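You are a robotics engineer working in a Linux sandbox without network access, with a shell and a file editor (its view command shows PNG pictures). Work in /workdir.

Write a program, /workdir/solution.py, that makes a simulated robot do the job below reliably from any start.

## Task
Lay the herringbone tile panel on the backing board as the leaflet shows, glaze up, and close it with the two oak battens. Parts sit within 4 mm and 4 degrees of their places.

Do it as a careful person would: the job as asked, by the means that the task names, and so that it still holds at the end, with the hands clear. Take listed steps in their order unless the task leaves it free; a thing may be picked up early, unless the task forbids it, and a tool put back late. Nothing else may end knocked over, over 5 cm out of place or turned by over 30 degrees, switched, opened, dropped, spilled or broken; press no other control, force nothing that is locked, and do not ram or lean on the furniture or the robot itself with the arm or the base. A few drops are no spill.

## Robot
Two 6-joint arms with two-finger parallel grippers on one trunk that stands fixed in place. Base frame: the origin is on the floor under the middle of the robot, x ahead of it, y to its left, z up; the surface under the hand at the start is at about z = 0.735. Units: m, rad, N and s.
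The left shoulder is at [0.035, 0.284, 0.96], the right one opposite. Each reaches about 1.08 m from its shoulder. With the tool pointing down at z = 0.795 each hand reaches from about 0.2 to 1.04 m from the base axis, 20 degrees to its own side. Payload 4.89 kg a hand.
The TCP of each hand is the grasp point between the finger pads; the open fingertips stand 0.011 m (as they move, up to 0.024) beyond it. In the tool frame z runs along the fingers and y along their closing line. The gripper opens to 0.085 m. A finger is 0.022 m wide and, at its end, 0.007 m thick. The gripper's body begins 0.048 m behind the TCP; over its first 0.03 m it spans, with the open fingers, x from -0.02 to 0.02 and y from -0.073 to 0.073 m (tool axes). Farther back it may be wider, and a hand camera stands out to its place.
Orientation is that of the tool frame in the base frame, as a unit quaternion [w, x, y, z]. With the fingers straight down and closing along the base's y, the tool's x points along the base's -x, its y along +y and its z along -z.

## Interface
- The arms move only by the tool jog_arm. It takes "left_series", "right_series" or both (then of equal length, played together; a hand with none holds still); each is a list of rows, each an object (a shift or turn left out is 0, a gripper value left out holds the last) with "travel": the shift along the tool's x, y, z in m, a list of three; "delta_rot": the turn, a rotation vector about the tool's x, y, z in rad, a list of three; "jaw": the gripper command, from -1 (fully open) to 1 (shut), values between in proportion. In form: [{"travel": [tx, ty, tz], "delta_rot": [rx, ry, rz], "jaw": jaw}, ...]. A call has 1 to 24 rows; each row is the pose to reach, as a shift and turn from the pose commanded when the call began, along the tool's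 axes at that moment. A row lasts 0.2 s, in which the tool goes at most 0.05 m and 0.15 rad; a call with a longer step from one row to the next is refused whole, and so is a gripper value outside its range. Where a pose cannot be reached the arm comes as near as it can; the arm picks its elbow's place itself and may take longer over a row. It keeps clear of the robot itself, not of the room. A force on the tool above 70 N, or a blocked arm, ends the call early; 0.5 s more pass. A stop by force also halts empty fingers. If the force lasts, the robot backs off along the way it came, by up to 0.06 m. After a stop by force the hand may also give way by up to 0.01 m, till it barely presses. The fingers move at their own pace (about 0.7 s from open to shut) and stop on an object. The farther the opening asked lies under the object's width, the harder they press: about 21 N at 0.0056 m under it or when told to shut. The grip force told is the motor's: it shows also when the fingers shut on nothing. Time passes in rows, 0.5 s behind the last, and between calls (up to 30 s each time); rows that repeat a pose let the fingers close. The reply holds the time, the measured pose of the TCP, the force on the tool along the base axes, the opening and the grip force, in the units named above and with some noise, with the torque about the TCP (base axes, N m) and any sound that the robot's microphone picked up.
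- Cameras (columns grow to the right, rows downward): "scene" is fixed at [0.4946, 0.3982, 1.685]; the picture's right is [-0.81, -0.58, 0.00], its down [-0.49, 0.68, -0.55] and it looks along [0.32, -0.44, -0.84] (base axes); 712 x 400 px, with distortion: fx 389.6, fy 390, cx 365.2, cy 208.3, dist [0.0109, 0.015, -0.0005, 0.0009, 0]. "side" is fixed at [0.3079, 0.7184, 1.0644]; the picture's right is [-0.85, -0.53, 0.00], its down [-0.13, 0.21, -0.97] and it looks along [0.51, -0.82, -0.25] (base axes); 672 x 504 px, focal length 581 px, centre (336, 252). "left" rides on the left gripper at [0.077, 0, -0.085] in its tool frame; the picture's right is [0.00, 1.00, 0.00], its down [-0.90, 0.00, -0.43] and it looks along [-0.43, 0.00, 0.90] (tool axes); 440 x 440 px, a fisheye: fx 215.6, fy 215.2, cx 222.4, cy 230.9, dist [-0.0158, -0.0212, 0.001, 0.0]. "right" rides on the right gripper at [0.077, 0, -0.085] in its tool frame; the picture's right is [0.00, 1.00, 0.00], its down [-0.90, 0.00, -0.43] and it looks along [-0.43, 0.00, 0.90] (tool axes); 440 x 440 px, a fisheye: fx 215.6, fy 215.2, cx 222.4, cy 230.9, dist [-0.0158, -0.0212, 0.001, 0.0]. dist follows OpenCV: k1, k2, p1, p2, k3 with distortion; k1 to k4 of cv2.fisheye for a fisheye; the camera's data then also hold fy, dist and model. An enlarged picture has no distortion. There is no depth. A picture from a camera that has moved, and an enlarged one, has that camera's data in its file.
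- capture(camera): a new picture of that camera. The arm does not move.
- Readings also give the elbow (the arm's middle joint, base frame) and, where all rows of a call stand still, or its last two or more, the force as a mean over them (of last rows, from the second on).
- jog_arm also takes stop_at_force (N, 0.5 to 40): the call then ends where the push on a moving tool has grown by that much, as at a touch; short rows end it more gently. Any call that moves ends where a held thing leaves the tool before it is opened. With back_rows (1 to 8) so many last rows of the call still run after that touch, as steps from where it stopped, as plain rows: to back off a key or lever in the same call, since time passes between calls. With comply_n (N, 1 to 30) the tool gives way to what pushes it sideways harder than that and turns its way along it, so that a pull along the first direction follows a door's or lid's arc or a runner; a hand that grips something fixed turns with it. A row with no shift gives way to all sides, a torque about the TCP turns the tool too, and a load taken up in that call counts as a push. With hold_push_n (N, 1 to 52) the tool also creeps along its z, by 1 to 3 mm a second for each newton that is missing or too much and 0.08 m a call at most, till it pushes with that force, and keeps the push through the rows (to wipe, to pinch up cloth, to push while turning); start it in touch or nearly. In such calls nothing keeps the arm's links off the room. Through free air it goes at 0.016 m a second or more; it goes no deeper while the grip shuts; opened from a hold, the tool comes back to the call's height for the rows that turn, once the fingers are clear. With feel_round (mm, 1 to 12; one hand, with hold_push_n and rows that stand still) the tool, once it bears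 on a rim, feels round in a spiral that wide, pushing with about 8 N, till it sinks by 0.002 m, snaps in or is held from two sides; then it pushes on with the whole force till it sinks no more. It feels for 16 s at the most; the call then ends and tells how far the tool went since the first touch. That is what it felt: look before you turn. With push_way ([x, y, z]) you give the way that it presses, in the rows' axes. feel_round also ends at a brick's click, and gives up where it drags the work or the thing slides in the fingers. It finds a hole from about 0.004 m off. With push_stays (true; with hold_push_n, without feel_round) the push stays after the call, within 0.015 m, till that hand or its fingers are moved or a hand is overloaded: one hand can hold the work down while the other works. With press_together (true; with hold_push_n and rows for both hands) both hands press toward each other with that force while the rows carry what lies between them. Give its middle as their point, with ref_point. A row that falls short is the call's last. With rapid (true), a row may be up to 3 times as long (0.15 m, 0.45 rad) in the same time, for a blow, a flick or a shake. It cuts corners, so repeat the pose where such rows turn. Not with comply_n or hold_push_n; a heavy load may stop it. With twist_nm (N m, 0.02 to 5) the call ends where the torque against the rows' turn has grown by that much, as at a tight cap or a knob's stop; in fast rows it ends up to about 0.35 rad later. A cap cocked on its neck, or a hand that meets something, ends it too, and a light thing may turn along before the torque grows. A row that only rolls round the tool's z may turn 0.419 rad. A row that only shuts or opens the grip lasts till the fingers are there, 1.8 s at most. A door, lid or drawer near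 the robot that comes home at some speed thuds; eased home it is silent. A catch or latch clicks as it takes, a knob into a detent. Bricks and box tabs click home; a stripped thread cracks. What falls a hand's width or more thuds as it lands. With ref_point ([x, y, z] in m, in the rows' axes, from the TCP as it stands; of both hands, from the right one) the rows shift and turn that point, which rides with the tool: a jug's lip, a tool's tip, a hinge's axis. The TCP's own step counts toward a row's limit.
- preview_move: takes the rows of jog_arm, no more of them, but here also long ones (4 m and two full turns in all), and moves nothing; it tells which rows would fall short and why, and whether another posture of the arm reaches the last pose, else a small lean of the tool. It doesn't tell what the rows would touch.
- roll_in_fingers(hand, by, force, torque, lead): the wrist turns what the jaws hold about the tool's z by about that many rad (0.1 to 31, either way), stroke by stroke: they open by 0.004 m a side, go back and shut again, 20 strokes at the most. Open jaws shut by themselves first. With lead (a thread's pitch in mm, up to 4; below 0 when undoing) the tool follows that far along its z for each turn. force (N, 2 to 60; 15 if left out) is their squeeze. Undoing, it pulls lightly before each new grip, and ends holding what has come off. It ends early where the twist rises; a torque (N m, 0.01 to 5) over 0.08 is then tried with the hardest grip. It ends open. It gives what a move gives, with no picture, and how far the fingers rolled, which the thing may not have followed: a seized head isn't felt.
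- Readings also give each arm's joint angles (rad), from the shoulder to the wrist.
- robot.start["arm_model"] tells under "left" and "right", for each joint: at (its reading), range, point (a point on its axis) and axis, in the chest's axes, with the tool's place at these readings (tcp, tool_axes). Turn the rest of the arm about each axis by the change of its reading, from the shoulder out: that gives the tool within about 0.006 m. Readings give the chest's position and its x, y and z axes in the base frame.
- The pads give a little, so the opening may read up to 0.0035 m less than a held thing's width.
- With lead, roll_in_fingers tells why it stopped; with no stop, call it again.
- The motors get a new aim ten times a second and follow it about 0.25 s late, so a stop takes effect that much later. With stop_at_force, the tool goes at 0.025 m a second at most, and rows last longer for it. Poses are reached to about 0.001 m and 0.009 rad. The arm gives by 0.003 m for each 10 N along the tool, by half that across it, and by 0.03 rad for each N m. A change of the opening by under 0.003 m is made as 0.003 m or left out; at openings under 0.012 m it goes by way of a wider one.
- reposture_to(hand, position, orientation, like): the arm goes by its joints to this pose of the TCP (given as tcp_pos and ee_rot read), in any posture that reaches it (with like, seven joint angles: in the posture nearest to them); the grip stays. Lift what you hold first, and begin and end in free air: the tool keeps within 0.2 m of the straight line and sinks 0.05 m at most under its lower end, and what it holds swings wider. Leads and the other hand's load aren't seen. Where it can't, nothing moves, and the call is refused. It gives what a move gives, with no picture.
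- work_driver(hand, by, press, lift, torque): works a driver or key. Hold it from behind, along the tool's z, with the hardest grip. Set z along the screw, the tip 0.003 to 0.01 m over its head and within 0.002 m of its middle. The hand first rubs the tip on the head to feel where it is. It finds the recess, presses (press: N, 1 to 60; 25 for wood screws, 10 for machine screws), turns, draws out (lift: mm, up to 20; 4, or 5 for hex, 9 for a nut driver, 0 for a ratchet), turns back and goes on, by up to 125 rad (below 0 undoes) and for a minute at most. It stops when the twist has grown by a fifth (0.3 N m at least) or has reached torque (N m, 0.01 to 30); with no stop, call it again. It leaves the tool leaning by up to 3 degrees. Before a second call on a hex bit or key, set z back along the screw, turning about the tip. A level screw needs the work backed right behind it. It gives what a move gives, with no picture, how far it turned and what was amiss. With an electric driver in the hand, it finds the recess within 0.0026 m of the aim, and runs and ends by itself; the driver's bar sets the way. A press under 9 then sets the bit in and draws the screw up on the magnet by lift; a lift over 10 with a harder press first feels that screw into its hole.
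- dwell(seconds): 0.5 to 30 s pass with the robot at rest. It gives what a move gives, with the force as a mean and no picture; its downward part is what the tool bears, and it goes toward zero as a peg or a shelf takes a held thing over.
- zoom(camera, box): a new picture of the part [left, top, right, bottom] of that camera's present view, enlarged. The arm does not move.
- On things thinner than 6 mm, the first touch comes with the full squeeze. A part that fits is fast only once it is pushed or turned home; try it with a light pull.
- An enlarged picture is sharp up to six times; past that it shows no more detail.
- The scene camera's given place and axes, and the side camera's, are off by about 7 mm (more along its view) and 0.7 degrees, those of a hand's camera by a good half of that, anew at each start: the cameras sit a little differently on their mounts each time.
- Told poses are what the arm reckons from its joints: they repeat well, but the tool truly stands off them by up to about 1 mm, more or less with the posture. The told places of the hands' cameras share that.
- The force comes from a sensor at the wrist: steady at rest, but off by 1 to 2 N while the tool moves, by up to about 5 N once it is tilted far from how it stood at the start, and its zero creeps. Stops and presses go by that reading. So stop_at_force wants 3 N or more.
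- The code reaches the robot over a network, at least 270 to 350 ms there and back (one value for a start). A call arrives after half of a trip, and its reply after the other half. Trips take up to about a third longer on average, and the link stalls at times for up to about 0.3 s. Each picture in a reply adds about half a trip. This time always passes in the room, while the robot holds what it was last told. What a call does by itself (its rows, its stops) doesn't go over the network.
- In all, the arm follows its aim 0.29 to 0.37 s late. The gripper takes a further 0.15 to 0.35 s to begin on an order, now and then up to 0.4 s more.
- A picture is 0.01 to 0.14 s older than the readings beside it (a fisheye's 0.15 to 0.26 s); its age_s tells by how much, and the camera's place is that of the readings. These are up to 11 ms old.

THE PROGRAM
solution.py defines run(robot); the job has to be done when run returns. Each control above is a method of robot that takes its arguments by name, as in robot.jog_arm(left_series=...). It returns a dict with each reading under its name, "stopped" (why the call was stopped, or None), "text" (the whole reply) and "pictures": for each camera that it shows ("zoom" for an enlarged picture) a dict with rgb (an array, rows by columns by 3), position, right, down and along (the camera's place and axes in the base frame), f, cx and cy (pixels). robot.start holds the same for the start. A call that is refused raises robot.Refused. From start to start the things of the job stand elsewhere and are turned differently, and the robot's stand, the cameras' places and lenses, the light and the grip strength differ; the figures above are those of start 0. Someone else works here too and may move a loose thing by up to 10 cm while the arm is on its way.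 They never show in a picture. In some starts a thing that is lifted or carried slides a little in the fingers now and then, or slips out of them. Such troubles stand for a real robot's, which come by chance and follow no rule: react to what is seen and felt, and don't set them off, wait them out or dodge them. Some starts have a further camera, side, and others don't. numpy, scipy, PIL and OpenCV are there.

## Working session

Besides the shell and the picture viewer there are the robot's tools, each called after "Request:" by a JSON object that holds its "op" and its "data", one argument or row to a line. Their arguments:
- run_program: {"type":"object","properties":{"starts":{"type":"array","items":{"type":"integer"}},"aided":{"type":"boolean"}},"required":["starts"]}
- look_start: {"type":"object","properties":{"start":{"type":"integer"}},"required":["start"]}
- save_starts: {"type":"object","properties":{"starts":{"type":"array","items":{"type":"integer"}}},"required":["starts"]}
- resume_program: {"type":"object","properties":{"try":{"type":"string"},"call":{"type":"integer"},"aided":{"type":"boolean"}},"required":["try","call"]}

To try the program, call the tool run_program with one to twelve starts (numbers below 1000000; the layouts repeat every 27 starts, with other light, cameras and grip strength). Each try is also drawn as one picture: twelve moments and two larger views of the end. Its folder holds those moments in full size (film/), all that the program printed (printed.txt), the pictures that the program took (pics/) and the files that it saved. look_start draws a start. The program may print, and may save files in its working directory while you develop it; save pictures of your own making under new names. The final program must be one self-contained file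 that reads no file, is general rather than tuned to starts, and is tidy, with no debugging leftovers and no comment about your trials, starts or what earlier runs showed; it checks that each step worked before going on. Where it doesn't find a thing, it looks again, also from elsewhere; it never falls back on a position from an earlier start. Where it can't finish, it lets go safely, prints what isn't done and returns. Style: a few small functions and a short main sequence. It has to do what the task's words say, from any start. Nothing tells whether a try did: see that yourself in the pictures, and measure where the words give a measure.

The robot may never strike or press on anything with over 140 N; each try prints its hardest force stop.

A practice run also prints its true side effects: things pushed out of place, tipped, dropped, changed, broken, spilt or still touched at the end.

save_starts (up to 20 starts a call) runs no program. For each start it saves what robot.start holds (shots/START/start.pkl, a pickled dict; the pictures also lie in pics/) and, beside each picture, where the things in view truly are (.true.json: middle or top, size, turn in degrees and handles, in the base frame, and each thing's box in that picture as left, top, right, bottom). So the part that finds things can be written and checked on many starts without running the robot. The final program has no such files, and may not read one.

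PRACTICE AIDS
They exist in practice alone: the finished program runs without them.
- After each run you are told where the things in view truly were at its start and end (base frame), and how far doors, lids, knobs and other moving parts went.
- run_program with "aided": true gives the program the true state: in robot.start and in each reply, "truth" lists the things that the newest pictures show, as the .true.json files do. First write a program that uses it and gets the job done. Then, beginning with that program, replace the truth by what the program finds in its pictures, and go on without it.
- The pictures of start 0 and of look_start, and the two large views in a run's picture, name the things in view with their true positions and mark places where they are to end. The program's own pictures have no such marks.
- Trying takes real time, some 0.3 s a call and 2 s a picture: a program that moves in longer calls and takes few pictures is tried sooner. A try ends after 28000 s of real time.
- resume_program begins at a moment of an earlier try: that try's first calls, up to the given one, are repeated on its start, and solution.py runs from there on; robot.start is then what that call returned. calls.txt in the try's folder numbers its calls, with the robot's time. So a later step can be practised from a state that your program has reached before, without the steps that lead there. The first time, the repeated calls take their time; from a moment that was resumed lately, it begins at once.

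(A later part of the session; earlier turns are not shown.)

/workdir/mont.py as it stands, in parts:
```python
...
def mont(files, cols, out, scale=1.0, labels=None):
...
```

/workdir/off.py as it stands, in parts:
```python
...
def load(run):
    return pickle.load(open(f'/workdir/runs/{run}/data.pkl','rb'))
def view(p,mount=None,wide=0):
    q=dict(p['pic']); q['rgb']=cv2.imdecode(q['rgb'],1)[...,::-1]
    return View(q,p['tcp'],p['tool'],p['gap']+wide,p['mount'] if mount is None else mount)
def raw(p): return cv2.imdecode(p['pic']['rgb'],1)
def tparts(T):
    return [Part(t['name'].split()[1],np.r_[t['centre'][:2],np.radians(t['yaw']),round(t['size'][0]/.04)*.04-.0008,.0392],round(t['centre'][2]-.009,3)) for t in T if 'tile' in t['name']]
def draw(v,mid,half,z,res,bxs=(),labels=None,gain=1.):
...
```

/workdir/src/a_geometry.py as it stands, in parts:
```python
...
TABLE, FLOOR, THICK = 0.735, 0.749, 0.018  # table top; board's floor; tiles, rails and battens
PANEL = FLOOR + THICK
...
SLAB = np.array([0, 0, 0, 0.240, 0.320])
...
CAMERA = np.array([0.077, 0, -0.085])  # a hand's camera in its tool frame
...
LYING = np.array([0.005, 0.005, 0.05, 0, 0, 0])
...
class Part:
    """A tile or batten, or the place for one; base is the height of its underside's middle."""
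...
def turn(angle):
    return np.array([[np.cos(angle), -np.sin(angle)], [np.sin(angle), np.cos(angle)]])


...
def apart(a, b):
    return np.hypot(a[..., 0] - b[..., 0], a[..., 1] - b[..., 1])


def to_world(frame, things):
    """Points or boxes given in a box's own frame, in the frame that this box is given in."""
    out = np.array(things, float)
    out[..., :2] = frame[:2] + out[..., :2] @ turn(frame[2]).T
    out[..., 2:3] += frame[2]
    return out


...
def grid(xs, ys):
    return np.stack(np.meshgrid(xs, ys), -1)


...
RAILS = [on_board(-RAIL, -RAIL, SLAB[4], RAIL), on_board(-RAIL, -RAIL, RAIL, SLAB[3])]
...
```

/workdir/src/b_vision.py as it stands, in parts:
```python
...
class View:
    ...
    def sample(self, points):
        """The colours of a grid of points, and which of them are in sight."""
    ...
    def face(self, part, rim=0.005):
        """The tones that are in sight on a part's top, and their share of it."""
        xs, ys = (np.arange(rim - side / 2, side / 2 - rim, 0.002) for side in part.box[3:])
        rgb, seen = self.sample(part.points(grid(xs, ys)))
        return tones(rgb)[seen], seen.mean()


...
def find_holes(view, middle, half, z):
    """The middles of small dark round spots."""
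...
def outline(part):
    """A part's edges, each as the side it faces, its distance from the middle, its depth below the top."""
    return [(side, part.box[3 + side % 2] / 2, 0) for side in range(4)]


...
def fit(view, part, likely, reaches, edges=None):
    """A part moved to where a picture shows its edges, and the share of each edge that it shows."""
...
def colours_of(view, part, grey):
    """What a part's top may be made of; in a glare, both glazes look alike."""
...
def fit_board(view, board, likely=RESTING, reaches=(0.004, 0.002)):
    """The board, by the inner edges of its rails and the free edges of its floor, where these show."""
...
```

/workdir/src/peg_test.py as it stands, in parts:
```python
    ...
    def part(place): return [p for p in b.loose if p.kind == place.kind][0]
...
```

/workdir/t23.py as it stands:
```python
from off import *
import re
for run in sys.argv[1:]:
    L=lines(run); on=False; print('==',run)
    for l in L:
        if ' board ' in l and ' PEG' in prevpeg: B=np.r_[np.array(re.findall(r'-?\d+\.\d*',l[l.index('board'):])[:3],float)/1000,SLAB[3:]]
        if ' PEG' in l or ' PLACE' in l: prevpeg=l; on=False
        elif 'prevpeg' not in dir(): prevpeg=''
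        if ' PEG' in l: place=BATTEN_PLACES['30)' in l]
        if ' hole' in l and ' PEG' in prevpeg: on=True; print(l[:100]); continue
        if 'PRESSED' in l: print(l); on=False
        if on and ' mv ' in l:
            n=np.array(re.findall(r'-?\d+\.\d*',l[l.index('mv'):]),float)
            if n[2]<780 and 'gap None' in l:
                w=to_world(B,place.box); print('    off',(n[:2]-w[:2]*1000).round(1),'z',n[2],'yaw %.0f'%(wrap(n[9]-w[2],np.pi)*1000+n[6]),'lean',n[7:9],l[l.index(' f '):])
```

```bash
cd /workdir; for r in 107 108 109; do echo == $r; grep -v -E "   mv|mount n|held" runs/017_start$r/log.txt | awk '/STOCK/{p=1} p' | cut -c1-150 | head -$([ $r = 107 ] && echo 26 || echo 90); done
```

```text
== 107
 103.3 c44 STOCK [ 850.4 -144.6   -2.3] Counter() 19
 103.3 c44 PLACE 18 ('oak', 30)
 103.3 c44 PEG right ('oak', 30) [  679.2  -149.4 -1619.3]
 134.8 c47    pic 19
 134.8 c47 board [ 849.7 -145.3   -0.8]
 138.6 c49    pic 20
 141.2 c51    pic 21
 141.2 c51 MISHAP the part is not where it was
 145.7 c53    pic 22
 145.7 c53 same_board [ 849.7 -145.2   -0.1] [0.6 0.9 0.9 0.7]
 148.3 c55    pic 23
 148.3 c55 PEG right ('oak', 30) [  678.7  -150.  -1618.7]
 151.6 c57    pic 24
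 151.6 c57 board [ 849.9 -144.7    1.8]
 155.3 c59    pic 25
 158.0 c61    pic 26
 158.0 c61 MISHAP the part is not where it was
 162.6 c63    pic 27
 162.6 c63 same_board [ 849.6 -145.7    0.5] [0.7 0.9 0.9 0.7]
 165.2 c65    pic 28
 165.2 c65 PEG right ('oak', 30) [  678.8  -150.4 -1618.9]
 168.6 c67    pic 29
 168.6 c67 board [ 849.3 -145.7    0.6]
 172.3 c69    pic 30
 174.8 c71    pic 31
 174.8 c71 MISHAP the part is not where it was
== 108
 100.9 c44 STOCK [849.3 -94.7  -1.9] Counter({('green', 4): 1}) 19
 100.9 c44 PLACE 18 ('oak', 30)
 100.9 c44 PEG right ('oak', 30) [  693.3   -66.8 -1601.5]
 131.9 c47    pic 19
 131.9 c47 board [850.3 -93.2   2.9]
 136.9 c50    pic 20
 136.9 c50 found ('oak', 30) [ 0.2 -0.7] 0.11
 147.2 c54    pic 21
 147.2 c54 hole [array([ 0.4, -0.4])] 0.0188
 180.4 c69 PRESSED [-0.4 -0.6]
 188.0 c72    pic 22
 188.0 c72 found ('oak', 20) [-0.3 -0.4] 0.11
 198.8 c76    pic 23
 198.8 c76 hole [array([1.4, 0.2])] 0.0188
 198.8 c76 ROLL [ 665.   -93.2 1570.8]
 219.5 c84    pic 24
 219.5 c84 FALLEN ('oak', 20) [ 658.1  -92.9 1572.9] 0.7350 [0. 0.]
 219.5 c84 PLACE 17 ('oak', 20)
 219.5 c84 PEG right ('oak', 20) [ 658.1  -92.9 1572.9]
 226.6 c86    pic 25
 226.6 c86 board [850.3 -96.1   4.6]
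 230.5 c88    pic 26
 230.5 c88 found ('oak', 20) [0.4 0. ] 0.11
 241.0 c92    pic 27
 241.0 c92 hole [] 0.0179
 241.0 c92 ROLL [ 665.   -96.1 1570.8]
 262.9 c101    pic 28
 262.9 c101 PEG right ('oak', 20) [  657.    -97.  -1562.6]
 268.3 c103    pic 29
 268.3 c103 board [851.6 -96.1   4.2]
 272.1 c105    pic 30
 272.1 c105 found ('oak', 20) [0.  0.6] 0.11
 282.0 c109    pic 31
 282.0 c109 hole [array([ 1.4, -0. ])] 0.0188
 284.1 c110 MISHAP the part slipped out of the fingers
 288.8 c113    pic 32
 288.8 c113 same_board [851.3 -94.1   3.2] [0.8 0.8 0.1 0.1]
 291.2 c115    pic 33
 296.8 c117    pic 34
 304.0 c119    pic 35
 304.0 c119 PEG right ('oak', 20) [  656.8   -96.4 -1560.8]
 308.9 c121    pic 36
 308.9 c121 board [851.6 -96.    3.8]
 312.8 c123    pic 37
 312.8 c123 found ('oak', 20) [-0.6 -0.1] 0.11
 323.0 c127    pic 38
 323.0 c127 hole [array([1.4, 0.2])] 0.0188
 425.2 c174 PRESSED [-0.1 -0.1]
== 109
 109.0 c44 STOCK [849.3  54.7   1.3] Counter() 19
 109.0 c44 PLACE 18 ('oak', 30)
 109.0 c44 PEG right ('oak', 30) [  684.9    54.8 -1569.8]
 139.9 c47    pic 19
 139.9 c47 board [849.3  55.2   5.3]
 143.9 c49    pic 20
 146.6 c51    pic 21
 146.6 c51 MISHAP the part is not where it was
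 151.6 c53    pic 22
 151.6 c53 same_board [849.1  55.6   4.2] [0.2 0.9 0.9 0.8]
 154.3 c55    pic 23
 154.3 c55 PEG right ('oak', 30) [  684.9    54.9 -1565.9]
 157.9 c57    pic 24
 157.9 c57 board [849.4  56.    6.1]
 161.9 c59    pic 25
 164.6 c61    pic 26
 164.6 c61 MISHAP the part is not where it was
 169.8 c63    pic 27
 169.8 c63 same_board [849.5  55.6   3.4] [0.4 0.9 1.  0.8]
 172.7 c65    pic 28
 172.7 c65 PEG right ('oak', 30) [  684.6    55.  -1566.6]
 176.4 c67    pic 29
 176.4 c67 board [849.3  56.    4.9]
 180.5 c69    pic 30
 183.2 c71    pic 31
 183.2 c71 MISHAP the part is not where it was
 188.3 c73    pic 32
 188.3 c73 same_board [849.5  55.7   3.2] [0.3 0.9 1.  0.8]
 191.1 c75    pic 33
 191.1 c75 PEG right ('oak', 30) [  684.7    55.1 -1566.1]
 195.0 c77    pic 34
 195.0 c77 board [849.4  56.    5.9]
 199.0 c79    pic 35
 201.7 c81    pic 36
 201.7 c81 MISHAP the part is not where it was
 206.7 c83    pic 37
 206.7 c83 same_board [849.1  55.8   4. ] [0.4 0.8 1.  0.8]
 209.5 c85    pic 38
 209.5 c85 PEG right ('oak', 30) [  685.     54.9 -1566.6]
 213.1 c87    pic 39
 213.1 c87 board [849.9  56.5   4.5]
 217.1 c89    pic 40
 217.1 c89 found ('oak', 30) [-0.3  0.1] 0.11
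 226.8 c93    pic 41
 226.8 c93 hole [array([0.8, 0.3]), array([-1.8, 37.3]), array([-19.2,  37.1])] 0.0187
 262.3 c109 PRESSED [0.1 0.1]
 272.2 c113    pic 42
 272.2 c113 found ('oak', 20) [0.  0.5] 0.11
 282.0 c117    pic 43
 282.0 c117 hole [array([0.2, 0.1])] 0.0187
 282.0 c117 ROLL [ 665.    56.5 1570.8]
 304.6 c126    pic 44
 304.6 c126 FALLEN ('oak', 20) [ 656.    57.1 1582.7] 0.7350 [0. 0.]
 304.6 c126 PLACE 17 ('oak', 20)
 304.6 c126 PEG right ('oak', 20) [ 656.    57.1 1582.7]
 315.9 c129    pic 45
 315.9 c129 board [850.3  54.5   2. ]
 319.9 c131    pic 46
 319.9 c131 found ('oak', 20) [0.6 0. ] 0.11
 329.5 c135    pic 47
 329.5 c135 hole [] 0.018
 329.5 c135 ROLL [ 665.    54.5 1570.8]
 351.6 c144    pic 48
 351.6 c144 PEG right ('oak', 20) [  657.2    54.6 -1562.4]
 356.3 c146    pic 49
 356.3 c146 board [850.2  54.3   1.1]
 360.5 c148    pic 50
 360.5 c148 found ('oak', 20) [-0.2 -0.2] 0.11
 370.3 c152    pic 51
 370.3 c152 hole [array([1.1, 0.2])] 0.0187
 396.8 c163 PRESSED [0.2 0. ]
```

```bash
cd /workdir; cat > t24.py <<'E'
from off import *
ims=[]
for run,ns,b in ('017_start107',(20,21),np.r_[.679,-.15,-1.619,.2992,.0192]),('017_start109',(20,21),np.r_[.685,.055,-1.568,.2992,.0192]):
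    P=load(run)['pics']
    for n in ns:
        v=view(P[n]); part=Part('oak',b,TABLE); g=P[n]['grey']
        s,sup=fit(v,part,LYING,(.005,.003,.002))
        tone,share=v.face(s)
        print(run,n,(s.box-b)[:3]*1000,sup.round(2).tolist(),colours_of(v,s,g),share,np.percentile(tone-g,[5,50,95],axis=0).round(2).tolist(),np.array(find_holes(v,b[:2],.23,.753))*1000)
        ims+=[draw(v,b[:2],.2,.753,.0009,[s.box])]
mont(ims,4,'v/a.png')
D=load('017_start108'); T=tparts(D['truth0'])
for c,b in D['stock'][1]:
    t=[t for t in T if apart(t.box,b)<.02]
    if not t or t[0].kind!=Part(c,b).kind: print(c,b*1000,t and t[0].kind)
E
python t24.py; python t23.py 017_start108 | tail -42
```

```text
017_start107 20 [-0.3  0.1 -4. ] [1.0, 0.35, 1.0, 0.4] ['oak'] 1.0 [[-0.68, 0.27, -0.41], [-0.51, 0.32, -0.31], [-0.33, 0.37, -0.23]] [[ 779.5 -293. ]
 [ 673.3 -254.3]
 [ 547.  -217.5]
 [ 630.9 -200. ]
 [ 569.2 -162.9]
 [ 631.5  -61.1]
 [ 684.4  -45.2]]
017_start107 21 [ 0.1  0.4 -5.5] [1.0, 0.35, 1.0, 0.4] ['oak'] 1.0 [[-0.59, 0.28, -0.38], [-0.39, 0.32, -0.3], [-0.27, 0.35, -0.23]] [[ 779.5 -293.3]
 [ 673.4 -254.5]
 [ 631.  -200.4]
 [ 547.5 -139.7]
 [ 631.6  -61.6]
 [ 684.5  -45.6]]
017_start109 20 [-0.5 -0.1  1.8] [0.6, 0.5, 1.0, 0.5] ['oak'] 1.0 [[-0.61, 0.26, -0.33], [-0.44, 0.29, -0.27], [-0.33, 0.33, -0.22]] [[739.5 -59.8]
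 [684.9 -50. ]
 [638.1  16.5]
 [516.  104.3]
 [552.  142.8]
 [616.5 153.9]
 [684.5 159.4]]
017_start109 21 [-0.3 -0.3  0.6] [1.0, 0.55, 1.0, 0.45] ['oak'] 1.0 [[-0.58, 0.26, -0.32], [-0.37, 0.28, -0.26], [-0.28, 0.32, -0.22]] [[ 719.6 -140.2]
 [ 781.2  -95.3]
 [ 740.1  -60.1]
 [ 685.   -50.1]
 [ 638.4   16.6]
 [ 496.6  105.8]
 [ 617.   154. ]
 [ 684.8  159.3]]
green [903.7 247.3  13.1  39.2  39.2] []
oak [  693.3   -66.8 -1601.5   299.2    19.2] []
oak [  617.2  -168.7 -1558.5   199.2    19.2] []
cream [ 977.9 -341.8 1242.7   39.2   39.2] ('green', 4)
== 017_start108
 147.2 c54 hole [array([ 0.4, -0.4])] 0.0188
    off [ 0.6 -0.3] z 774.5 yaw -4 lean [ 6.2 -4.5]  f [0.7, 0.3, 1.0] q3 1.34 touch
    off [ 0.5 -0.2] z 774.4 yaw -4 lean [0.  5.7]  f [0.4, 0.7, 0.6] q3 1.33 touch
    off [-0.5 -1.7] z 767.6 yaw -5 lean [-2.3 -1.1]  f [0.2, -1.7, -1.7] q3 1.34 
    off [  0.1 -78.8] z 766.6 yaw -2 lean [-1.4  2.5]  f [0.1, 0.1, 1.0] q3 1.44 touch
    off [-0.2 77.5] z 766.4 yaw -5 lean [ 0.  -2.8]  f [-0.2, -0.7, 0.7] q3 1.18 touch
 180.4 c69 PRESSED [-0.4 -0.6]
 198.8 c76 hole [array([1.4, 0.2])] 0.0188
    off [-74.3  10.1] z 748.3 yaw -2 lean [ 1.  -2.2]  f [-0.1, -1.1, -0.5] q3 1.98 touch
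 241.0 c92 hole [] 0.0179
    off [-185.6  150.5] z 747.8 yaw 1566 lean [0.7 2.4]  f [0.3, -1.6, 0.2] q3 1.98 touch
 282.0 c109 hole [array([ 1.4, -0. ])] 0.0188
    off [-195.6  149.3] z 764.1 yaw -1564 lean [ 0.  -1.1]  f [-0.2, 0.2, -0.1] q3 1.60 STOP stopped in row 5 (right hand): the held thing left the tool; the commanded pose is now the measured one
 323.0 c127 hole [array([1.4, 0.2])] 0.0188
    off [0.6 0.8] z 774.4 yaw 5 lean [-1.2 -4.4]  f [-0.1, -0.2, 1.4] q3 1.06 touch
    off [0.5 0.8] z 774.2 yaw -4 lean [-0.  2.]  f [0.0, -0.1, 0.4] q3 1.06 touch
    off [ 0.  -1.4] z 774.2 yaw -4 lean [ 0.  -0.8]  f [0.0, 0.0, -0.4] q3 1.07 touch
    off [ 0.  -1.3] z 774.2 yaw -4 lean [0. 0.]  f [-0.5, 0.1, 1.0] q3 1.07 touch
    off [-1.   0.2] z 774.0 yaw 9 lean [-2.4 -3.6]  f [0.1, -0.1, 1.2] q3 1.06 touch
    off [-0.9  0.4] z 774.0 yaw 4 lean [6. 2.]  f [-0.6, 0.2, 1.1] q3 1.06 touch
    off [ 0.6 -0. ] z 774.0 yaw -5 lean [-0.   0.8]  f [0.1, -0.1, 0.3] q3 1.06 touch
    off [ 0.6 -0. ] z 774.0 yaw -4 lean [0. 0.]  f [0.1, 0.3, 0.8] q3 1.06 touch
    off [0.9 1. ] z 774.1 yaw -5 lean [-0.   0.8]  f [-0.3, 0.1, 0.4] q3 1.06 touch
    off [1. 1.] z 774.0 yaw -4 lean [ 0. -2.]  f [-0.4, -0.4, 1.8] q3 1.06 touch
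    off [ 0.8 -1.2] z 773.9 yaw -5 lean [ 0.  -1.2]  f [0.6, -0.3, 0.8] q3 1.06 touch
    off [ 0.8 -1.1] z 773.9 yaw -4 lean [ 0. -0.]  f [-0.4, -0.2, 0.9] q3 1.06 touch
    off [-1.3  0.8] z 773.4 yaw -6 lean [ 0.  -1.2]  f [-0.2, 0.6, -0.5] q3 1.07 touch
    off [-1.3  0.8] z 773.4 yaw -4 lean [ 0. -0.]  f [-1.3, 0.3, 0.9] q3 1.07 touch
    off [-1.2 -0.4] z 773.6 yaw 9 lean [-0.   0.8]  f [-1.3, 0.0, 3.9] q3 1.07 touch
    off [-1.2 -0.4] z 773.6 yaw 6 lean [0. 0.]  f [-0.3, -0.1, 0.5] q3 1.07 touch
    off [1.3 0.9] z 773.8 yaw -6 lean [0.  0.8]  f [0.3, 0.1, 0.9] q3 1.05 touch
    off [1.3 0.9] z 773.8 yaw -4 lean [0. 0.]  f [-0.5, 0.4, 0.8] q3 1.06 touch
    off [-2.6  0.1] z 767.8 yaw -5 lean [2.  0.8]  f [0.2, -0.1, -0.3] q3 1.08 
    off [-52.2  -0.3] z 766.9 yaw -4 lean [0.8 0.8]  f [-1.1, 0.0, 1.9] q3 1.29 touch
    off [52.3  0.6] z 766.9 yaw -4 lean [-2.4 -3.6]  f [0.0, -0.1, 0.5] q3 0.79 touch
 425.2 c174 PRESSED [-0.1 -0.1]
```

View /workdir/v/a.png

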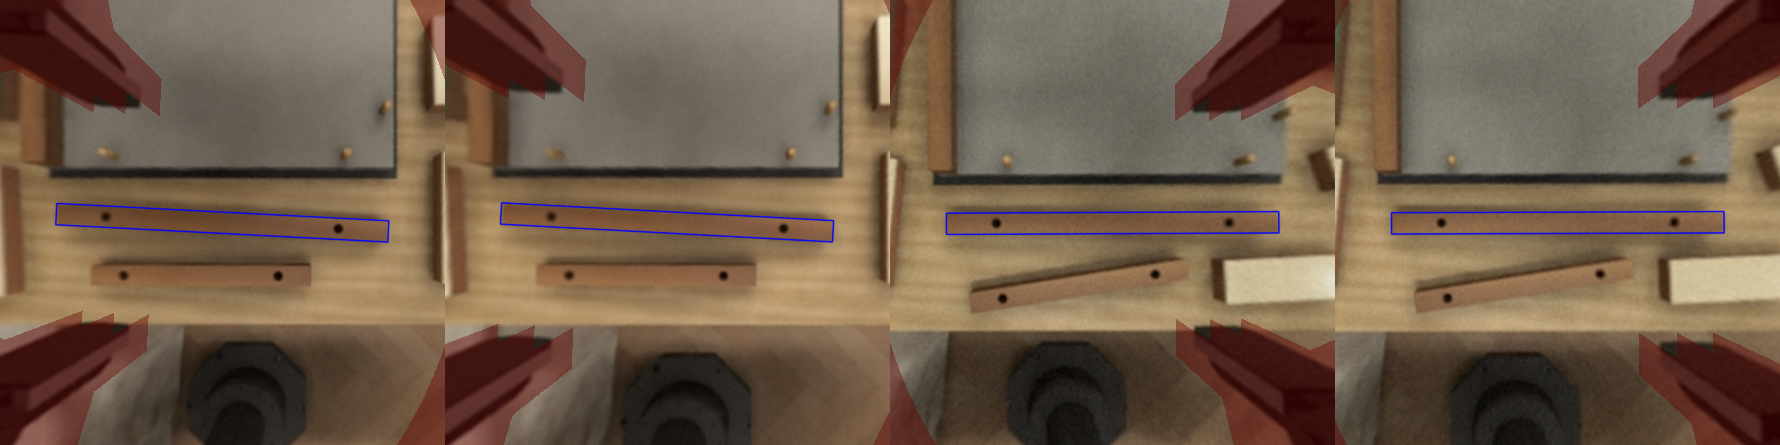

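```bash
cd /workdir; grep calibrated runs/017*/log.txt; cat > t25.py <<'E'
from off import *
D=load('017_start108'); P=D['pics']; ims=[]; b=np.r_[.976,-.343,np.radians(71),.0392,.0392]
for n in range(1,10):
    v=view(P[n],P[20]['mount']); g=P[20]['grey']; part=Part('green',b,TABLE)
    tone,share=v.face(part)
    if share>.3: print(n,round(share,2),colours_of(v,part,g),np.percentile(tone-g,[5,50,95],axis=0).round(2).T.tolist())
    ims.append(draw(v,b[:2],.08,.753,.0008))
mont(ims,9,'v/a.png'); B=np.r_[.85,-.095,0,SLAB[3:]]; ims=[]
for n in 19,25,29:
    v=view(P[n]); bb,s=fit_board(v,B); print(n,(bb-B)[:3]*1000,s)
    ims.append(draw(v,B[:2],.2,PANEL,.00067,[to_world(B,r) for r in RAILS]))
mont(ims,3,'v/b.png'); a,b=cv2.imread('v/a.png'),cv2.imread('v/b.png'); w=min(a.shape[1],b.shape[1]); cv2.imwrite('v/a.png',np.r_[a[:,:w],b[:,:w]])
E
python t25.py
```

```text
runs/017_start107/log.txt:  38.8 c23 calibrated right [ 1.5  2.1 -2.2 -5.1 -2.  11.5] [ 849.2 -146.     1.3]
runs/017_start107/log.txt: 103.3 c44 calibrated left [ 1.4 -2.5  9.  -4.2 -4.2  2. ] [ 850.4 -144.6   -2.3]
runs/017_start108/log.txt:  37.3 c23 calibrated right [-0.   6.6  5.9 -3.8 -5.   8.8] [849.1 -96.    4.4]
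runs/017_start108/log.txt: 100.9 c44 calibrated left [ 2.7  1.  -8.7  1.2 -1.8 -5.8] [849.3 -94.7  -1.9]
runs/017_start109/log.txt:  38.6 c23 calibrated right [-0.9  5.7 -1.4 -3.9  0.4  4.9] [848.7  55.5   3.6]
runs/017_start109/log.txt: 109.0 c44 calibrated left [-1.3 -1.6  5.1  5.6  2.5 -2.5] [849.3  54.7   1.3]
3 1.0 ['green'] [[-0.15, -0.12, -0.09], [-0.37, -0.35, -0.27], [-0.23, -0.21, -0.19]]
4 1.0 ['green'] [[-0.11, -0.09, -0.07], [-0.38, -0.36, -0.32], [-0.23, -0.21, -0.19]]
5 1.0 ['green'] [[-0.06, -0.04, -0.03], [-0.4, -0.38, -0.37], [-0.23, -0.22, -0.21]]
6 1.0 ['green'] [[-0.02, 0.13, 0.23], [-0.24, -0.15, -0.1], [-0.13, -0.07, -0.03]]
7 1.0 ['green'] [[-0.1, -0.08, -0.05], [-0.38, -0.37, -0.35], [-0.23, -0.22, -0.2]]
8 1.0 ['green'] [[-0.16, -0.12, -0.08], [-0.37, -0.35, -0.32], [-0.22, -0.21, -0.18]]
9 1.0 ['cream'] [[0.22, 0.23, 0.24], [-0.04, -0.02, -0.02], [0.02, 0.04, 0.06]]
19 [ 0.3 -1.5  3.1] [0.  0.  1.  0.7]
25 [ 0.3 -1.1  4.6] [0.8 0.  0.1 0.9]
29 [ 1.6 -1.1  4.1] [0.8 0.  0.1 0.9]
```

View /workdir/v/a.png

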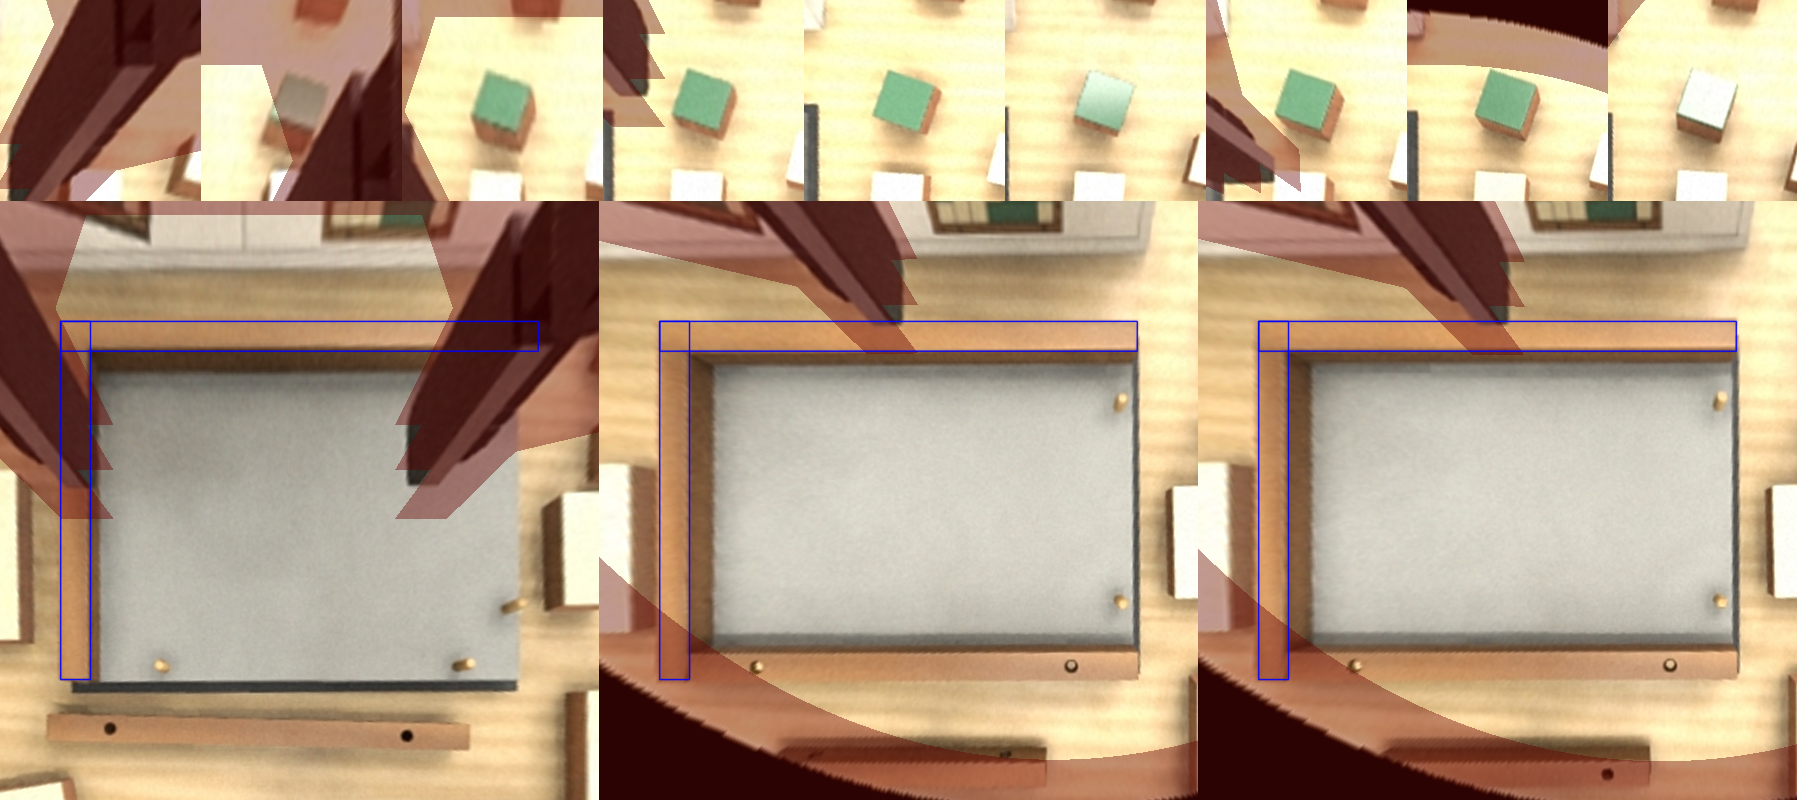

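```bash
cd /workdir; cat > t26.py <<'E'
from off import *
np.set_printoptions(precision=2)
for run,y,ns in ('017_start108',-.095,(19,25,29,36)),('017_start107',-.145,range(19,120,5)),('017_start107',-.145,range(22,120,5)):
    D=load(run); P=D['pics']; B=np.r_[.85,y,0,SLAB[3:]]
    dm=np.mean([p['pic']['position']-p['tcp']-p['tool']@CAMERA for p in P if p['side']=='right'],0); R=[]
    for n in ns:
        p=P[n]; v=view(p); d=p['pic']['position']-p['tcp']-p['tool']@CAMERA-dm
        a,s=fit_board(v,B); v.eye=v.eye+d; b,_=fit_board(v,B)
        R.append(np.r_[(a-B)[:3],(b-B)[:3],d,p['pic']['age_s']]*1000)
        if len(ns)<5: print(n,R[-1],s)
    print(np.mean(R,0),'\n',np.std(R,0),s)
E
python t26.py; grep -B2 -E "pic (25|29|36)$" runs/017_start108/log.txt | cut -c1-170
```

```text
19 [  0.34  -1.52   3.09   0.46  -1.71   3.08   0.12  -0.23  -0.08 237.  ] [0.  0.  1.  0.7]
25 [  0.26  -1.06   4.6    0.92  -1.06   4.55   0.43   0.08   0.39 257.  ] [0.85 0.   0.05 0.9 ]
29 [  1.65  -1.09   4.05   1.42  -0.77   4.03  -0.15   0.29  -0.13 249.  ] [0.85 0.   0.05 0.9 ]
36 [  1.57  -1.     3.57   1.35  -1.15   3.56  -0.15  -0.18  -0.13 253.  ] [0.85 0.   0.05 0.9 ]
[  0.95  -1.17   3.83   1.04  -1.17   3.81   0.06  -0.01   0.01 249.  ] 
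 [0.66 0.2  0.56 0.39 0.34 0.55 0.24 0.21 0.22 7.48] [0.85 0.   0.05 0.9 ]
[ -0.24  -0.55   0.53  -0.24  -0.55   0.5    0.01  -0.2   -0.13 223.71] 
 [0.34 0.37 0.83 0.17 0.26 0.79 0.3  0.2  0.24 9.04] [0.4 0.3 1.  0.7]
[ -0.4   -0.31   0.49  -0.36  -0.45   0.51   0.04  -0.14  -0.02 224.35] 
 [0.18 0.18 0.4  0.14 0.14 0.41 0.23 0.27 0.2  9.46] [0.65 0.9  0.95 0.7 ]
 219.5 c84 PEG right ('oak', 20) [ 658.1  -92.9 1572.9]
 226.6 c85    mv r [ 890.2 -202.9  882.7] err [-0.4  0.2 -0.3  4.   0.  -2. ] yaw 0.00 lean 0.00 gap 0.085 0.0851 f [-0.3, -0.1, 0.0] q3 0.68 
 226.6 c86    pic 25
--
 262.9 c101 PEG right ('oak', 20) [  657.    -97.  -1562.6]
 268.3 c102    mv r [ 889.9 -206.8  882.8] err [-0.9 -1.  -0.2 -4.  -2.   6. ] yaw 0.00 lean 0.00 gap 0.085 0.0851 f [-0.2, 0.2, 0.4] q3 0.67 
 268.3 c103    pic 29
--
 304.0 c119 PEG right ('oak', 20) [  656.8   -96.4 -1560.8]
 308.9 c120    mv r [ 891.1 -203.7  883.1] err [-0.6  0.3  0.1 -2.   0.   6. ] yaw 0.00 lean 0.00 gap 0.085 0.0848 f [0.5, 0.3, -0.2] q3 0.66 
 308.9 c121    pic 36
```

```bash
cd /workdir; cat > t27.py <<'E'
from off import *
def prof(view,part,edge,reach=.004):
    side, distance, below = edge
    span = part.box[4 - side % 2] / 2 - 0.005; count=10
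    outward = distance + np.arange(-reach - 0.003, reach + 0.003, 0.00025)
    strip = grid(outward, np.linspace(-span, span, 5 * count)) @ turn(side * np.pi / 2).T
    points = part.points(strip) - [0, 0, below]
    points, rgb, seen = (a.reshape(count, 5, *a.shape[1:]).mean(1) for a in (points, *view.sample(points)))
    change = ndimage.gaussian_filter1d(rgb, 2, axis=1, order=1)
    change = np.linalg.norm(2.5 * change - 1.5 * change.mean(-1, keepdims=True), axis=-1)
    for c,r in zip(change,rgb): print(c[8:-8:2].round(1),r[8].round(),r[-8].round())
P=load('017_start107')['pics']; v=view(P[20]); b=np.r_[.679,-.15,-1.622,.2992,.0192]; part=Part('oak',b,TABLE)
prof(v,part,outline(part)[1])
for run in ['010_start%d'%i for i in range(9)]+['014_start10%d'%i for i in range(4)]+['016_start104','016_start105','016_start106','017_start107','017_start108','017_start109']:
    P=load(run)['pics']; print(run,[(p['side'][0],np.exp(p['grey'][0]).round()) for p in (P[-1],next(p for p in P[::-1] if p['side']!=P[-1]['side']))], [np.median(raw(P[i])[120:320,120:320,1]) for i in (3,12)])
E
python t27.py
```

```text
[0.9 0.7 0.5 0.3 0.3 0.8 1.6 2.8 4.  4.6 4.2 3.2 2.  1.  1.  1.8 2.7 3.7 4.5 4.8] [141. 101.  69.] [139. 115.  82.]
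[2.4 1.9 1.4 1.  0.7 0.8 1.6 2.9 4.  4.5 4.2 3.1 2.  1.3 0.9 1.2 2.  2.9 3.7 4.2] [126.  89.  62.] [125. 102.  73.]
[0.5 0.5 0.5 0.5 0.4 0.4 1.1 2.1 3.  3.4 3.1 2.3 1.5 1.  0.9 1.2 1.7 2.1 2.4 2.5] [122.  87.  61.] [119.  97.  70.]
[0.2 0.2 0.2 0.3 0.3 0.4 0.8 1.3 1.7 1.9 1.8 1.8 1.6 1.1 0.8 1.  1.3 1.5 1.7 2.1] [112.  78.  54.] [114.  92.  66.]
[0.3 0.2 0.1 0.3 0.6 0.9 1.1 1.4 1.6 1.4 1.2 1.  1.  0.7 0.4 0.3 0.6 1.1 1.6 1.9] [102.  70.  48.] [104.  82.  57.]
[0.2 0.3 0.3 0.4 0.5 0.9 1.3 1.7 2.  1.9 1.6 1.2 0.9 0.7 0.5 0.6 0.9 1.5 2.  2.5] [100.  67.  42.] [107.  85.  58.]
[0.3 0.3 0.2 0.4 0.6 0.9 1.2 1.6 1.9 2.  1.8 1.4 0.9 0.6 0.5 0.3 0.4 0.8 1.1 1.4] [99. 66. 41.] [104.  82.  56.]
[0.1 0.2 0.3 0.5 0.7 0.8 1.  1.4 1.8 2.  1.9 1.4 0.9 0.6 0.5 0.4 0.5 0.8 1.  1.1] [100.  68.  42.] [106.  84.  57.]
[1.  0.7 0.5 0.4 0.5 0.6 0.8 1.1 1.4 1.6 1.8 1.6 1.4 1.  0.6 0.3 0.2 0.1 0.2 0.4] [101.  69.  45.] [111.  87.  59.]
[0.5 0.4 0.4 0.4 0.7 1.2 1.7 2.1 2.4 2.4 2.3 2.  1.5 1.2 0.9 0.6 0.6 0.5 0.4 0.4] [107.  73.  46.] [125. 100.  68.]
010_start0 [('l', np.float64(1.0)), ('r', np.float64(1.0))] [np.float64(151.0), np.float64(109.0)]
010_start1 [('l', np.float64(1.0)), ('r', np.float64(1.0))] [np.float64(162.0), np.float64(122.0)]
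010_start2 [('l', np.float64(1.0)), ('r', np.float64(1.0))] [np.float64(156.0), np.float64(144.0)]
010_start3 [('l', np.float64(1.0)), ('r', np.float64(1.0))] [np.float64(160.0), np.float64(112.0)]
010_start4 [('l', np.float64(1.0)), ('r', np.float64(1.0))] [np.float64(183.0), np.float64(119.0)]
010_start5 [('l', np.float64(1.0)), ('r', np.float64(1.0))] [np.float64(161.0), np.float64(132.0)]
010_start6 [('l', np.float64(1.0)), ('r', np.float64(1.0))] [np.float64(179.0), np.float64(142.0)]
010_start7 [('l', np.float64(1.0)), ('r', np.float64(1.0))] [np.float64(151.0), np.float64(137.0)]
010_start8 [('l', np.float64(1.0)), ('r', np.float64(1.0))] [np.float64(153.0), np.float64(133.0)]
014_start100 [('l', np.float32(138.0)), ('r', np.float32(145.0))] [np.float64(159.0), np.float64(128.0)]
014_start101 [('r', np.float32(162.0)), ('l', np.float32(160.0))] [np.float64(160.0), np.float64(153.0)]
014_start102 [('r', np.float32(176.0)), ('l', np.float32(177.0))] [np.float64(197.0), np.float64(145.0)]
014_start103 [('l', np.float32(164.0)), ('r', np.float32(149.0))] [np.float64(159.0), np.float64(141.0)]
016_start104 [('r', np.float32(149.0)), ('l', np.float64(1.0))] [np.float64(171.0), np.float64(125.0)]
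016_start105 [('r', np.float32(111.0)), ('l', np.float64(1.0))] [np.float64(122.0), np.float64(116.0)]
016_start106 [('r', np.float32(142.0)), ('l', np.float64(1.0))] [np.float64(157.0), np.float64(120.0)]
017_start107 [('r', np.float32(129.0)), ('l', np.float64(1.0))] [np.float64(118.0), np.float64(141.0)]
017_start108 [('r', np.float32(202.0)), ('l', np.float64(1.0))] [np.float64(230.0), np.float64(134.0)]
017_start109 [('r', np.float32(142.0)), ('l', np.float32(156.0))] [np.float64(151.0), np.float64(137.0)]
```

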